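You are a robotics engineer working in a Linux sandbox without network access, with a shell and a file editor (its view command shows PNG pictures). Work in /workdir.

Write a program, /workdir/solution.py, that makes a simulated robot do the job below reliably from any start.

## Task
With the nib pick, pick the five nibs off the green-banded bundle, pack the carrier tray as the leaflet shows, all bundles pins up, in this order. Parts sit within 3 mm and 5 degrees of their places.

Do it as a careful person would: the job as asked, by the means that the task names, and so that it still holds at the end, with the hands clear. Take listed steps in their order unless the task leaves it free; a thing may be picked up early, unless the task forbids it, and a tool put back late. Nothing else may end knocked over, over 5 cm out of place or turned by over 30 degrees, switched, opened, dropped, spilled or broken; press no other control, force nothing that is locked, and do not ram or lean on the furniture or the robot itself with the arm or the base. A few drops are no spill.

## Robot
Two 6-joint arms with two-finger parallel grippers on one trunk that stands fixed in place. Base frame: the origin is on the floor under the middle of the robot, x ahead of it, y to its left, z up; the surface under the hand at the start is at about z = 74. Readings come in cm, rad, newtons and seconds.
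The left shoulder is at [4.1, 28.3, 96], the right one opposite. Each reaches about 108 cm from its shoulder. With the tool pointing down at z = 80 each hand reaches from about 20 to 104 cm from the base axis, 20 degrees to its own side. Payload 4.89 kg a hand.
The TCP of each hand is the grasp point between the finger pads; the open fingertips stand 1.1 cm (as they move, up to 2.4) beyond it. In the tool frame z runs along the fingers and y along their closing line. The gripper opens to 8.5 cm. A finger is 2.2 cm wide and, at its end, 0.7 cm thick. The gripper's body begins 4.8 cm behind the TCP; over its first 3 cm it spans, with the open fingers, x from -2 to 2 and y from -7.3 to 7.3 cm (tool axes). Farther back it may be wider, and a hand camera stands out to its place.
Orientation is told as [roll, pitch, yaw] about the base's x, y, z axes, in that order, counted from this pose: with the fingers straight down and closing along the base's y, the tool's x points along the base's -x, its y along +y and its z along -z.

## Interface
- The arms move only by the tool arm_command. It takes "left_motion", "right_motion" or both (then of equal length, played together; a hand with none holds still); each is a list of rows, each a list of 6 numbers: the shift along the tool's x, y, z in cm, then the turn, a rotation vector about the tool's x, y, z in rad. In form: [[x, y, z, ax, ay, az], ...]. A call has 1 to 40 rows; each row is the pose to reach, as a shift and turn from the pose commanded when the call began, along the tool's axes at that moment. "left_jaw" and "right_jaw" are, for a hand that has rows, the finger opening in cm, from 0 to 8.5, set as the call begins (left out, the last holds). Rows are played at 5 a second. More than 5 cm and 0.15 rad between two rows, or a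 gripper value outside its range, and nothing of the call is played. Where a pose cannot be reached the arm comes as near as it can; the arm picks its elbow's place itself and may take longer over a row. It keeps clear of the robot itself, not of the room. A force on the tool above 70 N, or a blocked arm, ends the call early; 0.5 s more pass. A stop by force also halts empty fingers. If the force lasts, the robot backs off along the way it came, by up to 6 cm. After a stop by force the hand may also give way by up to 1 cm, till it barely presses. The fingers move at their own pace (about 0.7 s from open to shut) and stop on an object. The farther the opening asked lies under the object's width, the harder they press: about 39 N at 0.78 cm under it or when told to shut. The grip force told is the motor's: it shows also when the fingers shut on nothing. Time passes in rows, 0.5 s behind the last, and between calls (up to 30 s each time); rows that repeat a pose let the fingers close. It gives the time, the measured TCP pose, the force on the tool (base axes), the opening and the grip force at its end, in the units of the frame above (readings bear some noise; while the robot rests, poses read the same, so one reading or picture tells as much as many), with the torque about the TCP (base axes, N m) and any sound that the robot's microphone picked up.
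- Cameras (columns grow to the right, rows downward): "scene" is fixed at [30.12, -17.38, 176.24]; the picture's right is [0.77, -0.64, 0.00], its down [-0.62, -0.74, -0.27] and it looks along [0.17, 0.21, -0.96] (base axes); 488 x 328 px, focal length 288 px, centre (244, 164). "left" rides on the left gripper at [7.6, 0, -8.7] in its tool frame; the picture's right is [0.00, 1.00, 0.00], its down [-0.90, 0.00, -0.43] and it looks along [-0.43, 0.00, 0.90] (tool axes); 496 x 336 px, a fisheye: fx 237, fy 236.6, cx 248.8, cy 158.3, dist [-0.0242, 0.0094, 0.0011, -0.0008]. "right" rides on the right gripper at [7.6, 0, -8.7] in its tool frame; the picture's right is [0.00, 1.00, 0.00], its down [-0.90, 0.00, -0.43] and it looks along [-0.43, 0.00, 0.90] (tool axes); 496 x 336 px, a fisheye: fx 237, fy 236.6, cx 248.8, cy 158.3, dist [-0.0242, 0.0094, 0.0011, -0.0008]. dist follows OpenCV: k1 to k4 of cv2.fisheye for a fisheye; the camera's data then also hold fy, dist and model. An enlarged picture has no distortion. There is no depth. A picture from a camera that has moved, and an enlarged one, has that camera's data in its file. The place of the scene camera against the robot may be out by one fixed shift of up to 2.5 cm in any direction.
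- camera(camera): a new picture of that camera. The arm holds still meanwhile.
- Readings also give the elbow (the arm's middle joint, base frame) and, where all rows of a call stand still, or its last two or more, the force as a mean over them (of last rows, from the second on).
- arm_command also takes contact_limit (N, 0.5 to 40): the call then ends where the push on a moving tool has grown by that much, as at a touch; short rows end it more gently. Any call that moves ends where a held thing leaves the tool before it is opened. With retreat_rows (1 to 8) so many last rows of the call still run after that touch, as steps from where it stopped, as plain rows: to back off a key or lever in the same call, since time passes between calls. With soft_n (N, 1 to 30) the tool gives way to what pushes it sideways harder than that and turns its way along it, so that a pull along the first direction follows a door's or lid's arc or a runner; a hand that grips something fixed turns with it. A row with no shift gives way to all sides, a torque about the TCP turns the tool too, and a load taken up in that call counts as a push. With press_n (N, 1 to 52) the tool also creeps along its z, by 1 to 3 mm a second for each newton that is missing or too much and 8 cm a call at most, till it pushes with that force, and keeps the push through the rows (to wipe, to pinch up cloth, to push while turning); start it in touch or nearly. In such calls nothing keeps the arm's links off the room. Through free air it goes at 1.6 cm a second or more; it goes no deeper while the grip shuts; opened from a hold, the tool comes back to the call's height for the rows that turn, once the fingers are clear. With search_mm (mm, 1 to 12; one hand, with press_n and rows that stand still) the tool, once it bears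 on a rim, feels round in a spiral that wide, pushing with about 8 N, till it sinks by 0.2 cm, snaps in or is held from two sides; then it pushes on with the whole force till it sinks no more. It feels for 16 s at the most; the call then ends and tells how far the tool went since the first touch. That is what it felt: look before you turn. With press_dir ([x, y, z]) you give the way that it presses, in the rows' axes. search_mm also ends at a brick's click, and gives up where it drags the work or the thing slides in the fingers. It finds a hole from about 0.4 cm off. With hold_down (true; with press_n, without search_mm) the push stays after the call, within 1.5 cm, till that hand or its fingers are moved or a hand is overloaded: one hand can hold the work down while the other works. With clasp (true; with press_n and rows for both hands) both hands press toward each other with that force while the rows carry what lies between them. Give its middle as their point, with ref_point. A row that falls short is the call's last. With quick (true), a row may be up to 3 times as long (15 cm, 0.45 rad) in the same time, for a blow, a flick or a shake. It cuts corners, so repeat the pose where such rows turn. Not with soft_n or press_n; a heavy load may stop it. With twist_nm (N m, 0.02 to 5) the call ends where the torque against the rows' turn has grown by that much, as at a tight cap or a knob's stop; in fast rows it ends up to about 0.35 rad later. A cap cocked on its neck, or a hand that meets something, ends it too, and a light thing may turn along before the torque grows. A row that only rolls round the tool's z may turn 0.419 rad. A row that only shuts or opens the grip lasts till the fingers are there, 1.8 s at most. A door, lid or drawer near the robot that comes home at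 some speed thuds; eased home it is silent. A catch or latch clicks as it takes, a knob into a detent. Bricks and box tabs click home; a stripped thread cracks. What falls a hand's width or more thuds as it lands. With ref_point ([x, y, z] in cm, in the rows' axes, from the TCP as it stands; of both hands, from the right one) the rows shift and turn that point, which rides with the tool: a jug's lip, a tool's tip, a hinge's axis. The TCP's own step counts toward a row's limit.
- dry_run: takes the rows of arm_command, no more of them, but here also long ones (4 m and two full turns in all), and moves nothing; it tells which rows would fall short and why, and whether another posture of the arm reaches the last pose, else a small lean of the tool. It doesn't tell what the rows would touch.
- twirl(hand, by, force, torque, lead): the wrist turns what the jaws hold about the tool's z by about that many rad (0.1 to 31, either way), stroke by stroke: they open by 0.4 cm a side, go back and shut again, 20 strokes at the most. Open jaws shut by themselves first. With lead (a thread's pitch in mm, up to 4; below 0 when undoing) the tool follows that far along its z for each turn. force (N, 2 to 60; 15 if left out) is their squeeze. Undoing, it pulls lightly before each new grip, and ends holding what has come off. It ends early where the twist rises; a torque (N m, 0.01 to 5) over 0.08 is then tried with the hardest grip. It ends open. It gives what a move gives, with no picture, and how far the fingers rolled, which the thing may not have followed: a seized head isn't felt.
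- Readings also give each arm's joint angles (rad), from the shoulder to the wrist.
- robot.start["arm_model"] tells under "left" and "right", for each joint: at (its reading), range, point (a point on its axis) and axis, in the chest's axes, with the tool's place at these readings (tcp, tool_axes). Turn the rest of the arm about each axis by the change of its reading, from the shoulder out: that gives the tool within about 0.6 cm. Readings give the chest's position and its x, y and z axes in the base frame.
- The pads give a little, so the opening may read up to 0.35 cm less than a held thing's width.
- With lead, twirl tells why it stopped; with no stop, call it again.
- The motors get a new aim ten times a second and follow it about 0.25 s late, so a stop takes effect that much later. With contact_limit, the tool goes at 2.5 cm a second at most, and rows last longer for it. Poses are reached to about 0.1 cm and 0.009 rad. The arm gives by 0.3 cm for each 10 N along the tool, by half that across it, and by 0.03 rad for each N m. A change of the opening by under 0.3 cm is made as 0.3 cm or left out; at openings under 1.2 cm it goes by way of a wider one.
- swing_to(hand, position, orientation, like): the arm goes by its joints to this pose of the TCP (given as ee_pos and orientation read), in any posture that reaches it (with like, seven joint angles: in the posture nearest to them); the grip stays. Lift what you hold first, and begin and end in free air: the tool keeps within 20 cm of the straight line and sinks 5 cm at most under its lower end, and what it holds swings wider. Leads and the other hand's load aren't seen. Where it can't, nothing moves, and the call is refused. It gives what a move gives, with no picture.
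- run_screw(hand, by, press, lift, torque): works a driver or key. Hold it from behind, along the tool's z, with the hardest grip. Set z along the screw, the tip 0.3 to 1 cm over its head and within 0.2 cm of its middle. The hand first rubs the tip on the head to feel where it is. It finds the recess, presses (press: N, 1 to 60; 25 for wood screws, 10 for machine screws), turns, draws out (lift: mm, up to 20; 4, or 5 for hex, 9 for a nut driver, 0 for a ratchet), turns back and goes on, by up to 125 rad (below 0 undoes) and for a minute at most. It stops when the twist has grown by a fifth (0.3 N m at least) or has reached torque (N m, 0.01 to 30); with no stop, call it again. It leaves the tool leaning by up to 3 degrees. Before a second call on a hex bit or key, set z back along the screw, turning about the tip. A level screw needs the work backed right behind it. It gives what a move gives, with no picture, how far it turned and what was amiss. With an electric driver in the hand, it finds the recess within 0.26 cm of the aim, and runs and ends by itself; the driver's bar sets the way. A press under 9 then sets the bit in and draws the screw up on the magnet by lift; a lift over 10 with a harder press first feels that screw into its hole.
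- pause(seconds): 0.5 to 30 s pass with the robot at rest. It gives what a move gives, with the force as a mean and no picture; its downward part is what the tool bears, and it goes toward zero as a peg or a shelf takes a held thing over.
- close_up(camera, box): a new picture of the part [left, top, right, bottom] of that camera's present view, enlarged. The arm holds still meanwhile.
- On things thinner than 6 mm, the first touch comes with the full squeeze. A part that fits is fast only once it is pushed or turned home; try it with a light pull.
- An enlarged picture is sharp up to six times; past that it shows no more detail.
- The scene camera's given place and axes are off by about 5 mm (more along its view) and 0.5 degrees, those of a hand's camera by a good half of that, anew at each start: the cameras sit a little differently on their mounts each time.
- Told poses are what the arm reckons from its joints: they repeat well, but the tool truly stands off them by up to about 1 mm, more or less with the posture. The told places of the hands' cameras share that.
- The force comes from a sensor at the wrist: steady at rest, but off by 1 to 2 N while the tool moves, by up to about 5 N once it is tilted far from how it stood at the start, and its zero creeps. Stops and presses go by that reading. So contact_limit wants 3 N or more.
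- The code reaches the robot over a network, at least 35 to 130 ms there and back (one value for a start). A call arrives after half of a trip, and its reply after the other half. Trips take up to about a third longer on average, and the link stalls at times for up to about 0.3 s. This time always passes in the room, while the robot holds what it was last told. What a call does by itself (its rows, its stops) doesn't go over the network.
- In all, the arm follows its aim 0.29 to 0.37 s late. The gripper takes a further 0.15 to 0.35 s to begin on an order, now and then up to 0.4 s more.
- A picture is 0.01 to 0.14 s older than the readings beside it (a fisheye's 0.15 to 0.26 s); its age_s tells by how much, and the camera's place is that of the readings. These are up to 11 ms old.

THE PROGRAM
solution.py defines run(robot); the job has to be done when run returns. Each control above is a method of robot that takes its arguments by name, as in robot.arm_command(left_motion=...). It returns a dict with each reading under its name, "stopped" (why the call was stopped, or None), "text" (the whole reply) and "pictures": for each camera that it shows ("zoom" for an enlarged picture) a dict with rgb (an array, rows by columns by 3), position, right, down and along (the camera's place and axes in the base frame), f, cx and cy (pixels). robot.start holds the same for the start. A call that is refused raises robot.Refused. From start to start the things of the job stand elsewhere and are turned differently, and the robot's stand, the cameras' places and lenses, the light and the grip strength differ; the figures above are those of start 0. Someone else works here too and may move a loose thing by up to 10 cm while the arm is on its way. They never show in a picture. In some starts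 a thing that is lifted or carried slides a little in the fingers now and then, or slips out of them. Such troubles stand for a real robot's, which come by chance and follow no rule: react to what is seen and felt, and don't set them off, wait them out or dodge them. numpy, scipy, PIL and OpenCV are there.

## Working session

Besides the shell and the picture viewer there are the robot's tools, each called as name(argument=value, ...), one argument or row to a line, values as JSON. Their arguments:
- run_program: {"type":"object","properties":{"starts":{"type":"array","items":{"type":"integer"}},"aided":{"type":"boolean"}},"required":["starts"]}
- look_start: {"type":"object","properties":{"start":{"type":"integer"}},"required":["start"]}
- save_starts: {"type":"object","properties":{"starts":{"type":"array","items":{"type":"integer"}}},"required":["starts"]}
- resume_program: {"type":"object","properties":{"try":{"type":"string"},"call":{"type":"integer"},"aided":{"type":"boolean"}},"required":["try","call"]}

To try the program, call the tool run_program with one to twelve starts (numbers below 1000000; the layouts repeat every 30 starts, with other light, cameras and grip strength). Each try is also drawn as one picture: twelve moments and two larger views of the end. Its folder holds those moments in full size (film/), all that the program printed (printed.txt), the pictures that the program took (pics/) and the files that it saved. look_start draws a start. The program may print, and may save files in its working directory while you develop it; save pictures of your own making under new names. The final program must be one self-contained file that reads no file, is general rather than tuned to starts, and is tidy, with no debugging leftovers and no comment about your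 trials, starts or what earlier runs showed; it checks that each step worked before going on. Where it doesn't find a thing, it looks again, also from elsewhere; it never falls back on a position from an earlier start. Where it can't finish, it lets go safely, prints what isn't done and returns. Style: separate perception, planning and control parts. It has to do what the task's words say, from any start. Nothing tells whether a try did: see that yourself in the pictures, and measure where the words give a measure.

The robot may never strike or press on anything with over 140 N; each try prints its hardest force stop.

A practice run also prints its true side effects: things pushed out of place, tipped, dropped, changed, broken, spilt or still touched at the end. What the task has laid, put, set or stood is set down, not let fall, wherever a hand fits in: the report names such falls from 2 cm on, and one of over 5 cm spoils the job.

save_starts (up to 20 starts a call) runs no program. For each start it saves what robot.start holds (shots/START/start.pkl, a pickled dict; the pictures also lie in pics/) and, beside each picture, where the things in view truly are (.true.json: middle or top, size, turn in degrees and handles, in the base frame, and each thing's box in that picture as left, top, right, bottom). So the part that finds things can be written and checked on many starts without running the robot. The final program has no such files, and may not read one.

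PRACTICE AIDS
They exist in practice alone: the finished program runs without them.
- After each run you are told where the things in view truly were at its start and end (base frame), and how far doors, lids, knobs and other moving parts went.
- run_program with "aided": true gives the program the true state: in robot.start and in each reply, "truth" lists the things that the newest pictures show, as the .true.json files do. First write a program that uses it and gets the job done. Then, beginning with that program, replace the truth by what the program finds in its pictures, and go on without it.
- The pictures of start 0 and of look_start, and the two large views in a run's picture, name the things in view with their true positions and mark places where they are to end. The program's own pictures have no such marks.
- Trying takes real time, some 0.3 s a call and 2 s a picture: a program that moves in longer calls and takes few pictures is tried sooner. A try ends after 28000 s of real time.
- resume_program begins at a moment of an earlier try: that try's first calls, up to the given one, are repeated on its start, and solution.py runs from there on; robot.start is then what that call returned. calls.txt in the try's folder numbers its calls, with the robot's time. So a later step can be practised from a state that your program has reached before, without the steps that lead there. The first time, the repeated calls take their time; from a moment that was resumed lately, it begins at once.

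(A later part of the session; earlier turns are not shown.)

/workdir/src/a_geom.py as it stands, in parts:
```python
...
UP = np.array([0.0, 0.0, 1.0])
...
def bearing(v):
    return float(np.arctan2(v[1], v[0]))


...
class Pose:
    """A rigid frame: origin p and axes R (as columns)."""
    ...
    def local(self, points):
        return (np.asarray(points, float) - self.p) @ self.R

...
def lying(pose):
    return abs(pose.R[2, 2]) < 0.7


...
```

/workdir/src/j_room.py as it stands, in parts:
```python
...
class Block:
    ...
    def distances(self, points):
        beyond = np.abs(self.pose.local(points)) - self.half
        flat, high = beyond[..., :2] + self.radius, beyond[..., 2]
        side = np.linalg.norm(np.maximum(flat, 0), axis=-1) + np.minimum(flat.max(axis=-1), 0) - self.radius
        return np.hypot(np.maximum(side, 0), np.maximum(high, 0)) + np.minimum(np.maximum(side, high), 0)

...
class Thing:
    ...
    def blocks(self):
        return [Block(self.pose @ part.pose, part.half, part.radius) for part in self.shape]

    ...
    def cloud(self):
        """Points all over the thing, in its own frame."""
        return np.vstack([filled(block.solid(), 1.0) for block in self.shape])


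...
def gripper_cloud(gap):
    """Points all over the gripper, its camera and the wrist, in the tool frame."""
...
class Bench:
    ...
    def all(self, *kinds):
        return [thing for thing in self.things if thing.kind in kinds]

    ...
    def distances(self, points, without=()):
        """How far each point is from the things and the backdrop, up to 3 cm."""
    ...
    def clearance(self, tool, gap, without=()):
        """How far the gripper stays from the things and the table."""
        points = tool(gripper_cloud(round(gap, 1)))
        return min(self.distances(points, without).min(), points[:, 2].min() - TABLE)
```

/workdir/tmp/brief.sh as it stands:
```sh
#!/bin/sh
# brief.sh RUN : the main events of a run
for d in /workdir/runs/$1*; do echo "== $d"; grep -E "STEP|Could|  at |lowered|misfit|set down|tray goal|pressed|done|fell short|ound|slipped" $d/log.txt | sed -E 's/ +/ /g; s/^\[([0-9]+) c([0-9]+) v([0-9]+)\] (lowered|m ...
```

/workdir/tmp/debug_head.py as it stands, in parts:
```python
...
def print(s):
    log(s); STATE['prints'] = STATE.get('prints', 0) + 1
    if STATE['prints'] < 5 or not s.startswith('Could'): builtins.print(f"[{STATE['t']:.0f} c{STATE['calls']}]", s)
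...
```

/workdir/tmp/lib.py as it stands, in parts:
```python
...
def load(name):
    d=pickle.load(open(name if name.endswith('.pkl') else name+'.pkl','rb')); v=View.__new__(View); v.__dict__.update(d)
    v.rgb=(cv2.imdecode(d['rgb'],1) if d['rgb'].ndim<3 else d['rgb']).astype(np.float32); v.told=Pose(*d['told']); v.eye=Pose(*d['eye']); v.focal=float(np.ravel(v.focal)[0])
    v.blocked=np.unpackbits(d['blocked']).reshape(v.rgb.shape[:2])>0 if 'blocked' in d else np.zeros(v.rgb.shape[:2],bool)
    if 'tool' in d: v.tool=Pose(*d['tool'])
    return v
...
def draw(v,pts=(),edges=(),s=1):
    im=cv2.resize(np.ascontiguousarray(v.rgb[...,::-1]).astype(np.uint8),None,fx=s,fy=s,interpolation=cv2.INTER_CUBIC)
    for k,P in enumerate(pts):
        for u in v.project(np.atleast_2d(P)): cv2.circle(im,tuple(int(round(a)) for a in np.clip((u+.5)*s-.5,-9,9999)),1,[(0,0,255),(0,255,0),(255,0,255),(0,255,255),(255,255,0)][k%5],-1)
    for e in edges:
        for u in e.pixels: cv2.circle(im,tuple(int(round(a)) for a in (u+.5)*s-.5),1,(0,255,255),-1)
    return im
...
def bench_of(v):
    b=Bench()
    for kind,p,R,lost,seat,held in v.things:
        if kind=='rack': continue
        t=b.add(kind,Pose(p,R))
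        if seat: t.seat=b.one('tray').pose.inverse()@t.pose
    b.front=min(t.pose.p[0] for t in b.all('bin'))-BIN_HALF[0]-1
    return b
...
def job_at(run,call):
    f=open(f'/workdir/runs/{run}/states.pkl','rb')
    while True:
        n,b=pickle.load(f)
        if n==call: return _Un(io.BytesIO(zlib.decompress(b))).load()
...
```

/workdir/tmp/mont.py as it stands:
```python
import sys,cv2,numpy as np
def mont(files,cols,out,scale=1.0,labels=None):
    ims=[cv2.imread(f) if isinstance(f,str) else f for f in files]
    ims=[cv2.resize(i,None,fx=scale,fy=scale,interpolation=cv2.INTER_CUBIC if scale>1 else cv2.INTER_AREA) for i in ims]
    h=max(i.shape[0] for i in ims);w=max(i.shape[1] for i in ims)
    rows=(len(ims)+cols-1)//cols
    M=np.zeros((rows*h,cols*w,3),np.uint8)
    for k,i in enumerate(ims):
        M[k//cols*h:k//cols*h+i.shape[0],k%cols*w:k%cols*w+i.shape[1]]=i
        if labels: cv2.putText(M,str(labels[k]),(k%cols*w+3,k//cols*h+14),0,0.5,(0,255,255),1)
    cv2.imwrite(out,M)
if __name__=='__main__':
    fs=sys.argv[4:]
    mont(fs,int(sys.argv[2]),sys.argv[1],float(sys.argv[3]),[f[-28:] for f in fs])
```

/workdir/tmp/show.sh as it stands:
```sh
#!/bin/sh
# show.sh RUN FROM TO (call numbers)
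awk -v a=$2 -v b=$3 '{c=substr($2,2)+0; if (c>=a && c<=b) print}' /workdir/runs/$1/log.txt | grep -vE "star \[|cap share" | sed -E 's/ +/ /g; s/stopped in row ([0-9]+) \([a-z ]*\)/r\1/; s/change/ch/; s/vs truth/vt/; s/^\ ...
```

```bash
cd /workdir && cat tmp/lib.py | head -120; cat src/m_ctl.py
```

```text
import glob,pickle,sys
sys.path.insert(0,'/workdir/tmp')
for _f in sorted(glob.glob('/workdir/src/[a-y]_*.py')): exec(compile(open(_f).read(),_f,'exec'))
np.set_printoptions(precision=3,suppress=True,linewidth=170)
def start(s): return pickle.load(open(f'/workdir/shots/{s}/start.pkl','rb'))
def models(s=0):
    d=start(s); return {h:ArmModel(d['arm_model'][h],np.array(d['chest position'])) for h in HANDS}
import builtins
DEBUG=True
def log(*a): print(*a)
def load(name):
    d=pickle.load(open(name if name.endswith('.pkl') else name+'.pkl','rb')); v=View.__new__(View); v.__dict__.update(d)
    v.rgb=(cv2.imdecode(d['rgb'],1) if d['rgb'].ndim<3 else d['rgb']).astype(np.float32); v.told=Pose(*d['told']); v.eye=Pose(*d['eye']); v.focal=float(np.ravel(v.focal)[0])
    v.blocked=np.unpackbits(d['blocked']).reshape(v.rgb.shape[:2])>0 if 'blocked' in d else np.zeros(v.rgb.shape[:2],bool)
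    if 'tool' in d: v.tool=Pose(*d['tool'])
    return v
def rectify(v,o,ex,ey,rx,ry,s,grid=1.0,gain=1.0):
    """plane picture with grid; x right, y down"""
    xs=np.arange(rx[0],rx[1],1/s); ys=np.arange(ry[0],ry[1],1/s)
    X,Y=np.meshgrid(xs,ys); P=np.asarray(o,float)+X[...,None]*np.asarray(ex,float)+Y[...,None]*np.asarray(ey,float)
    uv=v.project(P); im=v.sample(uv); im[~v.shows(uv,border=0)]//=3
    im=np.ascontiguousarray((255*np.clip(im/255,0,1)**(1/gain))[...,::-1]).astype(np.uint8)
    if grid:
        ov=im.copy()
        for g in np.arange(np.ceil(rx[0]/grid)*grid,rx[1],grid):
            c=int(round((g-rx[0])*s)); ov[:,c:c+1]=(0,255,0); cv2.putText(im,f'{g:g}',(c+1,10),0,.35,(0,255,255),1)
        for g in np.arange(np.ceil(ry[0]/grid)*grid,ry[1],grid):
            c=int(round((g-ry[0])*s)); ov[c:c+1]=(0,255,0); cv2.putText(im,f'{g:g}',(1,c-1),0,.35,(0,255,255),1)
        m=(ov!=im).any(2)&(ov==(0,255,0)).all(2); im[m]=(im[m]*.65+ov[m]*.35).astype(np.uint8)
    return im
from mont import mont
CAL0={'left':np.array([.1386,-.1768,-.2161,.0057,-.0104,-.0022]),'right':np.array([.0398,-.0779,-.5435,-.0007,-.0057,-.0026])}
def oldv(n,h): return View(pickle.load(open(n+'.pkl','rb')),CAL0[h])
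def draw(v,pts=(),edges=(),s=1):
    im=cv2.resize(np.ascontiguousarray(v.rgb[...,::-1]).astype(np.uint8),None,fx=s,fy=s,interpolation=cv2.INTER_CUBIC)
    for k,P in enumerate(pts):
        for u in v.project(np.atleast_2d(P)): cv2.circle(im,tuple(int(round(a)) for a in np.clip((u+.5)*s-.5,-9,9999)),1,[(0,0,255),(0,255,0),(255,0,255),(0,255,255),(255,255,0)][k%5],-1)
    for e in edges:
        for u in e.pixels: cv2.circle(im,tuple(int(round(a)) for a in (u+.5)*s-.5),1,(0,255,255),-1)
    return im
S12=[2,4,5,6,15,19,20,29]
def truth(d):
    T={}
    for t in pickle.load(open(d+'truth.pkl','rb')): T.setdefault(t['name'],[]).append(t)
    return T
def bgr(rgb): return np.ascontiguousarray(np.clip(rgb,0,255)[...,::-1]).astype(np.uint8)
def loadc(s,n):
    v=load(f'runs/012_start{s}/'+n); v.eye=v.told.nudged(pickle.load(open('tmp/cal12.pkl','rb'))[s,n.split('_')[0]]); return v
def bench_of(v):
    b=Bench()
    for kind,p,R,lost,seat,held in v.things:
        if kind=='rack': continue
        t=b.add(kind,Pose(p,R))
        if seat: t.seat=b.one('tray').pose.inverse()@t.pose
    b.front=min(t.pose.p[0] for t in b.all('bin'))-BIN_HALF[0]-1
    return b
import io,zlib
class _Un(pickle.Unpickler):
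    def persistent_load(self, pid): return {'none': lambda a: None, 'class': lambda a: globals()[a], 'array': lambda a: np.zeros(a, np.uint8)}[pid[0]](pid[1])
def job_at(run,call):
    f=open(f'/workdir/runs/{run}/states.pkl','rb')
    while True:
        n,b=pickle.load(f)
        if n==call: return _Un(io.BytesIO(zlib.decompress(b))).load()
def log_change(*a): pass


# ----------------------------------------------------------- control: a hand

class Hand:
    """One arm with its gripper and camera; takes poses in the base frame."""

    ROW_CM, ROW_RAD, ROWS = 4.5, 0.14, 40

    def __init__(self, robot, name, bench):
        self.robot, self.name, self.bench, self.partner = robot, name, bench, None
        start = robot.start
        self.arm = ArmModel(start["arm_model"][name], np.array(start["chest position"], float))
        self.correction = np.zeros(6)
        self.load, self.held, self.width = None, None, 0.0  # the thing in the fingers, its pose in the tool frame, its width
        self.note(start)
        self.aim, self.jaw = self.pose, None
        self.lens = start["pictures"].get(name) or robot.camera(camera=name)["pictures"][name]
        self.mounts = [self.pose.inverse() @ camera_pose(self.lens)]

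    def note(self, reply):
        get = lambda key: np.array(reply[f"{self.name}_{key}"], float)
        self.pose = Pose(get("ee_pos"), Rotation.from_euler("xyz", get("orientation")).as_matrix() @ TOOL_DOWN)
        self.joints = get("joint angles")[ArmModel.USED]
        self.force, self.gap = get("force"), float(get("finger_gap"))
        if self.load:
            self.load.pose = self.pose @ self.held

    def play(self, poses, jaw=None, touching=False, **options):
        """Goes through the poses, one per row; tells why it was stopped, or None."""
        poses = list(poses)
        while poses:
            rows = [self.aim.twist_to(pose) for pose in poses[:self.ROWS]]
            rows = list(itertools.takewhile(lambda row: np.linalg.norm(row[3:]) < 2.0, rows))
            orders = {f"{self.name}_motion": [row.tolist() for row in rows]}
            if jaw is not None and jaw != self.jaw:
                self.jaw = orders[f"{self.name}_jaw"] = float(jaw)
            reply = self.robot.arm_command(**orders, **options)
            self.note(reply)
            self.partner.note(reply)
            self.aim, poses = poses[len(rows) - 1], poses[len(rows):]
            miss = self.aim.twist_to(self.pose)
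            astray = np.linalg.norm(miss[:3]) > 0.4 or np.linalg.norm(miss[3:]) > 0.03
            stopped = reply["stopped"] or ("fell short" if astray and not touching else None)
            log_reply(self, reply, stopped, miss)
            if stopped:
                self.aim = self.pose
            self.feel_load()
            self.partner.feel_load()
            if stopped:
                return stopped
        return None

    def feel_load(self):
        if self.load and self.gap < min(0.6 * self.width, self.width - 0.22):
            thing, self.load = self.load, None
            raise thing.missing(f"the {thing.kind} slipped out of the {self.name} hand")

    def line(self, goal, step=ROW_CM, start=None):
        start = start or self.aim
        twist = start.twist_to(goal)
        count = max(1, int(np.ceil(max(np.linalg.norm(twist[:3]) / step, np.linalg.norm(twist[3:]) / self.ROW_RAD))))
        return [start.blend(goal, (i + 1) / count) for i in range(count)]

    def follow(self, way, step=ROW_CM, rest=2, **options):
        poses = [self.aim]
        for goal in way:
            if np.abs(poses[-1].twist_to(goal)).max() > 1e-6:
                poses += self.line(goal, step, poses[-1])
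        return self.play(poses[1:] + poses[-1:] * max(rest, len(poses) < 2), **options)

    def move(self, goal, **options):
        return self.follow([goal], **options)

    def shift(self, by, **options):
        return self.move(self.arm.within(self.aim.shifted(by)), **options)

    def set_jaw(self, opening):
        return self.play([self.aim] * 5, jaw=opening, touching=True)

    def fly(self, goal, jaw=None):
        way = way_over(self.arm, self.bench, self.aim, self.joints, goal, self.cloud())
        stopped = self.follow(way, step=3.0 if self.load else self.ROW_CM, jaw=jaw)
        if stopped:
            raise Trouble(f"the {self.name} hand was stopped on its way: {stopped}")

    def park(self):
        spot = Pose([42, 43 * SIDE[self.name], 108], tool_axes(0))
        if apart(self.pose.p, spot.p) > 1:
            self.fly(spot)

    def travel(self, goal, jaw=None):
        """Goes over everything to a pose, with the other hand out of the way unless that holds something."""
        if not self.partner.load:
            self.partner.park()
        self.fly(goal, None if self.load else jaw)

    def creep(self, goal, limit, step=0.5):
        """Moves slowly toward a pose; tells whether a push of `limit` N stopped it."""
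        return bool(self.move(goal, step=step, contact_limit=limit, touching=True))

    def lower(self, goal, limit, mouth=0.0):
        """Lowers the tool till it bears on something, slowest near `goal` and the height `mouth`; tells how far above `goal` it is."""
        heights = [self.aim.p[2] - goal.p[2]]
        while heights[-1] > -0.8:
            heights.append(heights[-1] - (0.12 if -0.8 < heights[-1] - mouth < 0.8 or heights[-1] < 0.8 else 0.5))
        way = [goal.blend(self.aim, height / heights[0]) if height > 0 else goal.shifted(UP * height) for height in heights[1:]]
        self.play(way, contact_limit=limit, touching=True)
        return self.pose.p[2] - goal.p[2]

    def insert(self, goal, fit):
        """Lowers the load into a narrow seat; where it lands on the mouth, tries a little to each side."""
        height = self.lower(goal, fit.push, fit.mouth)
        for eighths in (0, 4, 2, 6, 1, 5, 3, 7):
            log("inserted", round(height, 2))
            if not fit.sunk < height < fit.mouth + 0.8:
                break
            aside = goal.shifted(heading(goal.yaw + eighths * np.pi / 4) * fit.play * (1.3 if eighths % 2 else 1))
            self.follow([self.aim.shifted(UP * 0.7), aside.shifted(UP * (height + 0.7))], step=0.4, touching=True)
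            height = self.lower(aside, fit.push, height)
        return height

    def grip(self, thing):
        self.width = grip_width(thing, self.pose)
        self.set_jaw(0.0)
        log("gap", self.gap)
        if abs(self.gap - self.width) > min(0.45, 0.75 * self.width):
            self.let_go()
            raise thing.missing(f"the fingers did not close on the {thing.kind}")
        self.load, self.held, thing.seat = thing, centred(thing.kind, self.pose.inverse() @ thing.pose), None

    def let_go(self, play=WIDE):
        """Opens the fingers and draws them back."""
        self.load = None
        self.set_jaw(self.width + play)
        self.move(backed(self.aim, 2.5), step=1.0, rest=0, touching=True)
        self.move(self.arm.within(backed(self.aim, STAND_OFF - 2.5)), step=2.0, touching=True)

    def cloud(self):
        """Points all over the gripper and its load, in the tool frame."""
        own = gripper_cloud(round(self.gap, 1))
        return np.vstack([own, self.held(self.load.cloud())]) if self.load else own

    def mount(self):
        """The told place of the camera on the tool."""
        return Pose(np.mean([m.p for m in self.mounts], axis=0),
                    Rotation.from_matrix([m.R for m in self.mounts]).mean().as_matrix())

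    def zoom(self, point, width):
        """An enlarged picture, about `width` cm wide, round a point."""
        lens = self.lens
        sight = (self.pose @ self.mount()).nudged(self.correction).local(point)
        aside = np.hypot(*sight[:2]) + 1e-9
        centre = np.array([lens["cx"], lens["cy"]]) + lens["f"] * sight[:2] / aside * np.arctan2(aside, sight[2])
        size = np.array(lens["rgb"].shape[1::-1])
        half = np.clip(lens["f"] * np.arctan(width / 2 / np.linalg.norm(sight)), 25, size.min() / 2)
        centre = np.clip(centre, half, size - half)
        reply = self.robot.close_up(camera=self.name, box=np.r_[centre - half, centre + half].tolist())
        view = View(reply["pictures"]["zoom"], self.correction)
        self.mounts.append(self.pose.inverse() @ view.told)
        view.tool = view.told @ self.mount().inverse()
        slack = 0.1 if self.correction.any() else 0.6
        view.blocked = view.silhouette(map(view.tool, gripper_solids(self.gap)), view.focal * slack / 11)
        log_view(self, view)
        return view

    def panorama(self):
        return self.zoom(self.pose(CAMERA_AT + CAMERA_AXIS * 50), 200)
```

```bash
cd /workdir && cat src/j_room.py src/b_parts.py
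```

```text
# ------------------------------------------------ planning: the bench's things

class Block:
    """A box whose edges along z are rounded."""

    def __init__(self, pose, half, radius=0.0):
        self.pose, self.half, self.radius = pose, np.array(half, float), radius

    def distances(self, points):
        beyond = np.abs(self.pose.local(points)) - self.half
        flat, high = beyond[..., :2] + self.radius, beyond[..., 2]
        side = np.linalg.norm(np.maximum(flat, 0), axis=-1) + np.minimum(flat.max(axis=-1), 0) - self.radius
        return np.hypot(np.maximum(side, 0), np.maximum(high, 0)) + np.minimum(np.maximum(side, high), 0)

    def solid(self):
        x, y, z = self.half
        if not self.radius:
            return self.pose(box(x, y, -z, z))
        return self.pose(np.vstack([rounded(x, y, self.radius, level) for level in (-z, z)]))


def slab(half_x, half_y, low, high, x=0.0, y=0.0, radius=0.0):
    return Block(Pose([x, y, (low + high) / 2]), (half_x, half_y, (high - low) / 2), radius)


def walls(half_x, half_y, thick, high):
    return ([slab(thick / 2, half_y, 0, high, x=side * (half_x - thick / 2)) for side in (-1, 1)]
            + [slab(half_x, thick / 2, 0, high, y=side * (half_y - thick / 2)) for side in (-1, 1)])


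SHAPES = {
    "bundle": [slab(2.1, 2.1, 0, RIM, radius=2.1), slab(1.3, 1.3, RIM, PINS, radius=1.3)],
    "divider": [slab(DIVIDER_HALF, DIVIDER_THICK / 2, -DIVIDER_HEIGHT / 2, DIVIDER_HEIGHT / 2)],
    "pick": [slab(NEEDLE, 0.6, -PICK_RADIUS, PICK_RADIUS)],
    "rest": [slab(3.9, 1.4, 0, 0.4, x=-0.55)] + [slab(0.4, 1.35, 0, 1.9, x=x) for x in (-3.3, 2.2)],
    "hood": [slab(HOOD_HALF, HOOD_HALF, 0, HOOD_ROOF), slab(1.3, 1.3, HOOD_ROOF, KNOB_TOP, radius=1.3)],
    "tray": walls(7.95, 7.95, 0.6, TRAY_RIM) + walls(8.4, 8.4, 0.6, TRAY_LEDGE) + [slab(7.5, 7.5, 0, TRAY_FLOOR)],
    "rack": [slab(6.0, 5.8, 0, 1.6), slab(1.2, 8.1, 0, 0.7)],
    "obstacle": [slab(3.0, 3.0, 0, 4.0, radius=3.0)],
    "bin": walls(*BIN_HALF, 0.9, BIN_RIM) + walls(*BIN_HALF, 1.4, 1.5) + walls(*BIN_HALF, 1.9, 0.8),
}
SHAPES["green bundle"] = SHAPES["bundle"]
FLOORS = {"bin": (BIN_HALF, BIN_FLOOR), "tray": (8.0, TRAY_FLOOR), "rack": ((6.0, 5.8), RACK_FLOOR)}


class Thing:
    """Something on the bench or in a hand, as it was last seen."""

    def __init__(self, kind, pose):
        self.kind, self.pose, self.shape = kind, pose, SHAPES[kind]
        self.seat = None  # its pose in the tray, once it is packed
        self.home = None  # where it was last taken from, outside of the tray
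        self.lost = False

    def missing(self, reason):
        """Notes that the thing has to be found again, and gives the trouble to raise."""
        self.lost, self.seat = True, None
        return Trouble(reason)

    @property
    def middle(self):
        return self.pose([0, 0, BAND]) if self.kind in BUNDLES else self.pose.p

    def blocks(self):
        return [Block(self.pose @ part.pose, part.half, part.radius) for part in self.shape]

    def solids(self):
        return [block.solid() for block in self.blocks()]

    def cloud(self):
        """Points all over the thing, in its own frame."""
        return np.vstack([filled(block.solid(), 1.0) for block in self.shape])


def filled(solid, spacing):
    """Points about `spacing` apart on the lines between the corners of a convex solid."""
    corners = solid[np.unique(np.round(solid / spacing * 2), axis=0, return_index=True)[1]] if len(solid) > 16 else solid
    lines = [np.linspace(a, b, 2 + int(np.linalg.norm(a - b) / spacing)) for a, b in itertools.combinations(corners, 2)]
    points = np.vstack([corners] + lines)
    return np.vstack([corners, points[np.unique(np.round(points / spacing), axis=0, return_index=True)[1]]])


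@functools.lru_cache(maxsize=None)
def gripper_cloud(gap):
    """Points all over the gripper, its camera and the wrist, in the tool frame."""
    profile = lambda corners, half: np.array([[x, y, z] for x, z in corners for y in (-half, half)])
    rear = [profile([(9, -8.3), (10, -10.5), (7.7, -11.6), (6.5, -9.3), (3, -10), (3, -12)], 1.3),
            box(1.3, 1.3, -12, -8.3, x=-4.3), np.vstack([ring(3.9, -9.5, 8), ring(5.0, -24, 8)])]
    solids = gripper_solids(gap)
    return np.vstack([filled(solid, 0.45) for solid in solids[:2]] + [filled(solid, 1.2) for solid in solids[2:] + rear])


class Bench:
    """What is known of the table and the things on it."""

    BACKDROP_LEAN = np.radians(25)

    def __init__(self):
        self.things = []
        self.backdrop = (np.zeros(1), np.full(1, 500.0))
        self.front = 0.0

    def all(self, *kinds):
        return [thing for thing in self.things if thing.kind in kinds]

    def one(self, kind):
        return next(iter(self.all(kind)), None)

    def loose(self, *kinds):
        return [thing for thing in self.all(*kinds) if not thing.seat]

    def add(self, kind, pose):
        self.things.append(Thing(kind, pose))
        return self.things[-1]

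    def update(self, thing, pose):
        """Notes a thing's new pose; the tray takes along what is packed in it."""
        if thing.kind == "tray":
            quarters = round(wrap(thing.pose.yaw - pose.yaw) / (np.pi / 2))
            pose = pose @ Pose(R=about_z(quarters * np.pi / 2))
            for packed in self.things:
                if packed.seat:
                    packed.pose = pose @ thing.pose.inverse() @ packed.pose
        thing.pose = pose

    def floor(self, point):
        """The height of what a thing at this place rests on."""
        for thing in self.all(*FLOORS):
            half, floor = FLOORS[thing.kind]
            if np.all(np.abs(thing.pose.local([point[0], point[1], TABLE])[:2]) < half):
                return TABLE + floor
        return TABLE

    def in_container(self, points):
        """Which points lie over a bin or the tray."""
        return np.any([np.all(np.abs(thing.pose.local(points)[..., :2]) < (BIN_HALF if thing.kind == "bin" else 8.4), axis=-1)
                       for thing in self.all("bin", "tray") if not thing.lost], axis=0)

    def middle_line(self):
        return np.mean([thing.pose.p[1] for thing in self.all("bin")])

    def register(self, kind, pose, count):
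        """Takes note of a thing that was seen: a known one, a lost one, or a new one of `count` in all."""
        seen = Thing(kind, pose)
        kin = self.all(*(BUNDLES if kind in BUNDLES else [kind]))
        twins = [thing for thing in kin if not thing.lost and np.linalg.norm(thing.middle - seen.middle) < 2.0]
        lost = [thing for thing in self.all(kind) if thing.lost]
        if twins or self.before_backdrop(seen.middle) < 0 or seen.middle[0] < self.front - 3:
            return
        if lost:
            thing = min(lost, key=lambda thing: apart(thing.middle, seen.middle))
            thing.lost = False
            self.update(thing, pose)
        elif len(self.all(kind)) < count:
            self.things.append(seen)

    def add_fixtures(self):
        """The pick's rest and the dividers' rack, which lie under what they carry."""
        pick, poses = self.one("pick").pose, [thing.pose for thing in self.all("divider") if not lying(thing.pose)]
        self.add("rest", pick.shifted(-UP * PICK_REST))
        in_row = lambda a, b: abs(a.local(b.p)[0]) < 0.7 and abs(wrap(a.local(b.p)[1], RACK_PITCH)) < 0.3
        if poses:
            last = max(poses, key=lambda a: (sum(in_row(a, b) for b in poses), a.p[0]))
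            yaw = wrap(last.yaw + np.pi / 2, np.pi)
            self.add("rack", Pose([*(last.p - heading(yaw) * 1.5 * RACK_PITCH)[:2], TABLE], about_z(yaw)))

    def top(self):
        return max([TABLE + TRAY_FLOOR + PINS] + [thing.pose.p[2] + KNOB_TOP for thing in self.all("hood") if thing.seat])

    def before_backdrop(self, points):
        foot = np.interp(points[..., 1], *self.backdrop)
        return (foot - points[..., 0]) * np.cos(self.BACKDROP_LEAN) + (points[..., 2] - TABLE) * np.sin(self.BACKDROP_LEAN)

    def distances(self, points, without=()):
        """How far each point is from the things and the backdrop, up to 3 cm."""
        nearest = np.minimum(self.before_backdrop(points), 3.0)
        low = points[..., 2] < self.top() + 3
        if low.any():
            some = points[low]
            centre, span = (some.max(axis=0) + some.min(axis=0)) / 2, np.linalg.norm(np.ptp(some, axis=0)) / 2
            for block in [block for thing in self.things if thing not in without and not thing.lost for block in thing.blocks()]:
                if np.linalg.norm(block.pose.p - centre) < span + np.linalg.norm(block.half) + 3:
                    nearest[low] = np.minimum(nearest[low], block.distances(some))
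        return nearest

    def clearance(self, tool, gap, without=()):
        """How far the gripper stays from the things and the table."""
        points = tool(gripper_cloud(round(gap, 1)))
        return min(self.distances(points, without).min(), points[:, 2].min() - TABLE)


# ------------------------------------------------------------------- shapes

def box(half_x, half_y, low, high, x=0.0, y=0.0):
    return np.array([[x + sx * half_x, y + sy * half_y, z]
                     for z in (low, high) for sx in (-1, 1) for sy in (-1, 1)])


def ring(radius, z, count=24):
    angles = np.arange(count) * 2 * np.pi / count
    return np.column_stack([radius * np.cos(angles), radius * np.sin(angles), np.full(count, z)])


def cylinder(radius, low, high):
    return np.vstack([ring(radius, low), ring(radius, high)])


def rounded(half_x, half_y, radius, z):
    return np.vstack([ring(radius, z, 16) + [sx * (half_x - radius), sy * (half_y - radius), 0]
                      for sx in (-1, 1) for sy in (-1, 1)])


def fingertip(gap):
    """How far the fingertips stand beyond the TCP at an opening."""
    return -3.29 + np.sqrt(32.5 - (gap / 2 - 0.6) ** 2)


def gripper_solids(gap):
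    """Fingers, links and palm as convex solids in the tool frame."""
    half, tip, knuckle = gap / 2, fingertip(gap), 6.3 + gap / 7.5
    finger = [(half, tip), (half + 0.7, tip), (half + 1.25, tip - 0.7), (half + 1.25, tip - 4.1), (half, tip - 4.1)]
    links = [(half - 0.05, tip - 3.9), (half + 3.1, tip - 4.3), (knuckle, -6.5), (knuckle, -9.3), (0.2, -8.0)]
    palm = [(0, -4.8), (2.0, -4.9), (4.1, -8.0), (0, -9.5)]
    return [np.array([[x, side * y, z] for y, z in profile for x in (-depth, depth)])
            for profile, depth in ((finger, 1.1), (links, 1.9), (palm, 2.0)) for side in (-1, 1)]


TRAY_PARTS = [box(7.95, 7.95, 0, 2.85), box(8.4, 8.4, 2.85, 3.23), box(7.86, 7.86, 3.23, 4.35)]
TRAY_FLOOR, TRAY_RIM, TRAY_LEDGE, CELL = 0.4, 4.35, 3.23, 5.0
BIN_HALF, BIN_RIM, BIN_FLOOR = np.array([9.55, 13.08]), 2.2, 0.3
BIN_PARTS = [np.vstack([rounded(*BIN_HALF, 3.0, 1.69), rounded(*BIN_HALF - 0.2, 2.8, BIN_RIM)])]

BAND, CORE, RIM, PINS = 2.95, 5.68, 6.0, 6.77
BUNDLES = ("bundle", "green bundle")
FIFTH = 2 * np.pi / 5
WEDGE = np.array([[0.24, 0], [1.65, -1.02], [1.81, -0.5], [1.86, 0], [1.81, 0.5], [1.65, 1.02]])
WEDGES = [np.column_stack([WEDGE, np.full(len(WEDGE), CORE)]) @ about_z(k * FIFTH).T for k in range(5)]

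DIVIDER_HALF, DIVIDER_HEIGHT, DIVIDER_THICK, SLOT = 7.6, 3.8, 0.3, 2.5
RACK_FLOOR, RACK_PITCH = 0.4, 3.4

PICK_RADIUS, PICK_REST, NEEDLE = 0.55, 1.7, 6.45
PICK_TAPE = cylinder(0.574, -4.74, 4.15)[:, [2, 0, 1]]
HOOD_HALF, HOOD_ROOF, KNOB_TOP = 8.35, 4.4, 6.5
KNOB = cylinder(1.27, 4.47, 6.3)
PICK_CONE = np.vstack([ring(0.475, 4.15), ring(0.406, 4.94), ring(0.208, 5.62)])[:, [2, 0, 1]]
RIM_OFFSET = 0.095
NIBS = np.array([heading(k * FIFTH) * 1.13 - UP * 0.14 for k in range(5)])
```

```bash
cd /workdir && cat > tmp/x.py <<'E'
from lib import *
import lib; lib.log=lambda *a:None
ims=[]
for n in ('v108','v109','v111'):
    v=load('runs/021_start51/'+n)
    b=bench_of(v)
    pts=[t.pose(t.cloud()) for t in b.all('bundle') if lying(t.pose)]
    ims.append(draw(v,[],s=1))
    print([ (t['name'],t.get('middle'),t.get('turn'),t) for t in v.truth if 'bundle' in t['name'] and t.get('middle',[0,0,0])[1]<-20][:3] if n=='v109' else '')
    print([(t.pose.p,np.degrees(bearing(t.pose.R[:,2]))) for t in b.all('bundle') if lying(t.pose)], [ (t.pose.p,np.degrees(t.pose.yaw)) for t in b.all('bin')])
cv2.imwrite('tmp/o.png',np.hstack(ims))
E
python3 tmp/x.py
```

```text
[(array([ 48.88 , -32.209,  84.549]), np.float64(-65.58961286799611)), (array([ 57.061, -26.97 ,  76.3  ]), np.float64(101.84105056496402))] [(array([52.63 , 29.422, 74.   ]), np.float64(2.0260109766692733)), (array([ 53.253, -29.373,  74.   ]), np.float64(8.60317078889421))]
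[]
[(array([ 47.441, -29.1  ,  76.3  ]), np.float64(-69.59467131805258)), (array([ 57.061, -26.97 ,  76.3  ]), np.float64(101.84105056496402))] [(array([52.63 , 29.422, 74.   ]), np.float64(2.0260109766692733)), (array([ 53.253, -29.373,  74.   ]), np.float64(8.60317078889421))]

[(array([ 47.437, -29.071,  76.3  ]), np.float64(-69.69335810653693)), (array([ 57.061, -26.97 ,  76.3  ]), np.float64(101.84105056496402))] [(array([52.63 , 29.422, 74.   ]), np.float64(2.0260109766692733)), (array([ 53.253, -29.373,  74.   ]), np.float64(8.60317078889421))]
```

View /workdir/tmp/o.png

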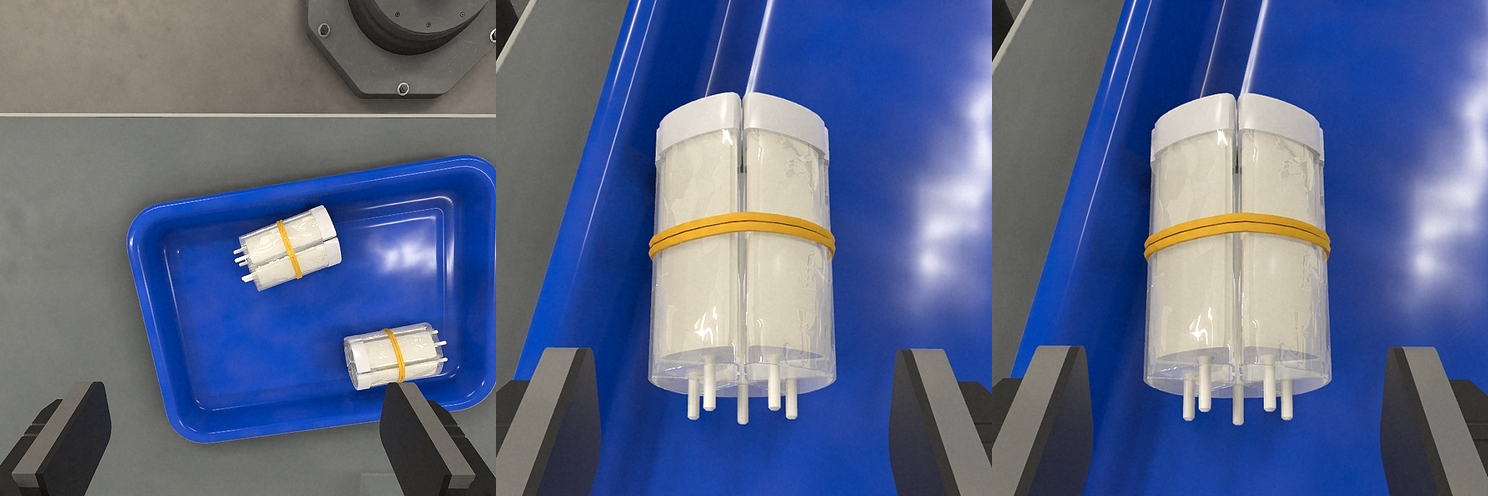

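```bash
cd /workdir && cat > tmp/x.py <<'E'
from lib import *
import lib; lib.log=lambda *a:None
for n in ('v020','v101','v108','v109','v111','v125'):
    v=load('runs/021_start51/'+n)
    print(n,[t for t in v.truth if 'bin' in t['name']][-1:])
v=load('runs/021_start51/v108'); print(v.truth)
job=job_at('021_start51',426)
h=job.hands['right']; b=job.bench
print(h.pose.p,h.aim.p,h.gap,h.force)
th=[t for t in b.all('bundle') if lying(t.pose)][0]
print(th.pose.p, b.clearance(h.pose,h.gap,[th]), b.clearance(h.pose@Pose(UP*.36),h.gap,[th]))
pts=h.pose(gripper_cloud(round(h.gap,1))); d=b.distances(pts,[th]); i=d.argmin(); print(pts[i], b.all('bin')[1].pose.local(pts[i]), h.pose.local(pts[i]))
d=np.min([bl.distances(pts) for bl in th.blocks()],axis=0); i=d.argmin(); print(d[i],h.pose.local(pts[i]))
E
python3 tmp/x.py; sed -n 420,430p runs/021_start51/calls.txt | cut -c1-300
```

```text
v020 []
v101 []
v108 []
v109 []
v111 []
v125 []
[{'name': 'nib pick', 'centre': [48.0, -6.0, 75.7], 'size': [12.7, 1.0, 1.0], 'yaw': -90.0, 'tilt': 0, 'foot_top_z': [75.2, 76.2]}, {'name': 'green-banded bundle', 'centre': [75.1, 4.3, 77.8], 'size': [4.0, 4.1, 6.8], 'yaw': -28.0, 'tilt': 0, 'foot_top_z': [74.4, 81.1]}, {'name': 'carrier tray', 'centre': [75.3, 4.3, 76.2], 'size': [16.8, 16.8, 4.4], 'yaw': 18.0, 'tilt': 0, 'foot_top_z': [74.0, 78.4]}, {'name': 'slotted divider', 'centre': [76.1, 1.9, 76.3], 'size': [15.2, 0.3, 3.8], 'yaw': -162.0, 'tilt': 0, 'foot_top_z': [74.4, 78.2]}, {'name': 'slotted divider', 'centre': [74.5, 6.6, 76.3], 'size': [15.2, 0.3, 3.8], 'yaw': -162.0, 'tilt': 0, 'foot_top_z': [74.4, 78.2]}, {'name': 'slotted divider', 'centre': [77.7, 5.0, 76.3], 'size': [15.2, 0.3, 3.8], 'yaw': -72.0, 'tilt': 180, 'foot_top_z': [74.4, 78.2]}, {'name': 'slotted divider', 'centre': [72.9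, 3.4, 76.3], 'size': [15.2, 0.3, 3.8], 'yaw': -72.0, 'tilt': 180, 'foot_top_z': [74.4, 78.2]}, {'name': 'picked tube bundle', 'centre': [73.8, 9.1, 77.8], 'size': [4.0, 4.1, 6.8], 'yaw': -2.0, 'tilt': 0, 'foot_top_z': [74.4, 81.1]}, {'name': 'picked tube bundle', 'centre': [78.5, 10.7, 77.8], 'size': [4.0, 4.1, 6.8], 'yaw': -78.0, 'tilt': 0, 'foot_top_z': [74.4, 81.1]}, {'name': 'picked tube bundle', 'centre': [69.0, 7.6, 77.8], 'size': [4.0, 4.1, 6.8], 'yaw': -31.0, 'tilt': 0, 'foot_top_z': [74.4, 81.1]}, {'name': 'picked tube bundle', 'centre': [80.0, 5.8, 77.8], 'size': [4.0, 4.1, 6.8], 'yaw': -30.0, 'tilt': 0, 'foot_top_z': [74.4, 81.1]}, {'name': 'picked tube bundle', 'centre': [76.8, -0.5, 77.8], 'size': [4.0, 4.1, 6.8], 'yaw': 139.0, 'tilt': 0, 'foot_top_z': [74.4, 81.1]}, {'name': 'picked tube bundle', 'centre': [56.3, -23.8, 76.3], 'size': [4.0, 4.1, 6.8], 'yaw': -30.0, 'tilt': 90, 'foot_top_z': [74.3, 78.3]}, {'name': 'picked tube bundle', 'centre': [48.5, -32.3, 76.3], 'size': [4.0, 4.1, 6.8], 'yaw': -41.0, 'tilt': 90, 'foot_top_z': [74.3, 78.3]}, {'name': 'picked tube bundle', 'centre': [72.2, -2.0, 77.8], 'size': [4.0, 4.1, 6.8], 'yaw': -107.0, 'tilt': 0, 'foot_top_z': [74.4, 81.1]}, {'name': 'dust hood', 'centre': [76.9, -16.5, 77.2], 'size': [16.7, 16.7, 6.5], 'yaw': 90.0, 'tilt': 0, 'foot_top_z': [74.0, 80.5]}]
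[ 49.   -33.39  77.92] [ 49.   -33.39  77.92] 4.84 [1.7 0.1 0.1]
[ 47.381 -29.155  76.3  ] 0.21641956503907678 0.1096699266350411
[ 45.843 -33.791  75.643] [-7.987 -3.259  1.643] [-1.1   -3.1    2.119]
0.2604859045877457 [-0.22  -2.4    2.119]
420 846.0 s arm_command
421 850.4 s arm_command
422 850.5 s close_up
423 858.0 s arm_command
424 858.1 s close_up
425 859.3 s arm_command
426 862.5 s arm_command
427 864.2 s arm_command
428 868.0 s arm_command
429 868.1 s close_up
430 874.5 s arm_command
```

```bash
cd /workdir && tmp/brief.sh 021_start52 | tail -22 | cut -c1-260; tmp/show.sh 021_start52 186 204 200
```

```text
[0 c0 v0] STEP look over the bench 
[116 c57 v25] STEP pick the nibs off the green bundle down pick  0.02; down green  0.04; 
[330 c174 v46] STEP put the pick back 
[330 c174 v46] STEP fit the dividers L 1.8; 
[393 c202 v49] Could not yet fit the dividers: the does not go into its place. 
[393 c202 v49] at persist:2285 > pack_dividers:2368 > seat:2146 down  -0.21; L -0.13; m0.0; L 2.76; 
[519 c256 v57] Could not yet fit the dividers: the does not go into its place. 
[519 c256 v57] at persist:2285 > pack_dividers:2368 > seat:2146 down  0.81; L 1.72; 
[597 c291 v60] Could not yet fit the dividers: the does not go into its place. 
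[597 c291 v60] at persist:2285 > pack_dividers:2368 > seat:2146 down  -0.27; L -0.14; m0.04; L -0.12; m0.02; L -0.12; m0.03; 
[740 c358 v75] STEP put the green in the middle 
[753 c365 v76] Could not yet put the green in the middle: the green bundle slipped out of the left hand. 
[753 c365 v76] at persist:2285 > pack_green:2387 > pack_bundle:2374 > seat:2140 > hover:2126 > travel:1751 > fly:1738 > follow:1725 > play:1703 > feel_load:1712 L green -0.02; m0.08; 
[784 c384 v82] STEP pack the eight other bundles L 0.06; m0.08; down  0.04; L -0.09; m0.13; down  0.07; 
[930 c450 v95] Could not yet pack the eight other bundles: the left hand was stopped on its way: stopped in row 12 (left hand): the held thing left the tool; the commande 
[930 c450 v95] at persist:2285 > pack_bundles:2399 > pack_bundle:2374 > seat:2140 > hover:2126 > travel:1751 > fly:1740 
[935 c451 v95] Could not yet pack the eight other bundles: the slipped out of the left hand. 
[935 c451 v95] at persist:2284 > restore_order:2304 > put_down:2088 > set_down:2061 > travel:1751 > fly:1738 > follow:1725 > play:1703 > feel_load:1712 down  0.05; L 0.06; m0.03; down  -0.01; L -0.09; m0.14; L -0.21; m0.13; L -0.2; m0.06; down  -0.08; L -0.08;
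[1269 c606 v130] STEP fit the hood 
[1288 c616 v133] Could not yet fit the hood: the hood slipped out of the right hand. 
[1288 c616 v133] at persist:2285 > fit_hood:2416 > seat:2140 > hover:2126 > travel:1751 > fly:1738 > follow:1725 > play:1703 > feel_load:1712 L hood 0.0; pressed -0.08; 
[1335 c638 v138] The job is done. 
[c187 v49] reply left r11: CONTACT [-0.049 0.004 -2.62] [0.2 0. 1.1] 0.28 []
[c187 v49] inserted 1.81
[c189 v49] reply left r9: CONTACT [-0.018 0.033 -2.67] [-0.8 -0.1 1.5] 0.28 []
[c189 v49] inserted 1.8
[c191 v49] reply left r10: CONTACT [-0.001 0.027 -2.69] [0.2 0.2 1.] 0.32 []
[c191 v49] inserted 1.81
[c193 v49] reply left r10: CONTACT [-0.035 -0.046 -2.66] [0.3 -0.7 1.5] 0.28 []
[c193 v49] inserted 1.79
[c195 v49] reply left r10: CONTACT [0.002 0.07 -2.66] [-0.9 -0.1 1.7] 0.32 []
[c195 v49] inserted 1.77
[c197 v49] reply left r10: CONTACT [-0.012 -0.063 -2.74] [-0.9 -0.2 2.] 0.28 []
[c197 v49] inserted 1.83
[c199 v49] reply left r10: CONTACT [0.001 0.046 -2.68] [-0.1 0.1 1.8] 0.28 []
[c199 v49] inserted 1.83
[c201 v49] reply left r10: CONTACT [0.025 -0.074 -2.65] [0.1 -0.3 0.7] 0.28 []
[c201 v49] lowered divider 1.8
[c202 v49] Could not yet fit the dividers: the divider does not go into its place.
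[c202 v49] at persist:2285 > pack_dividers:2368 > seat:2146
```

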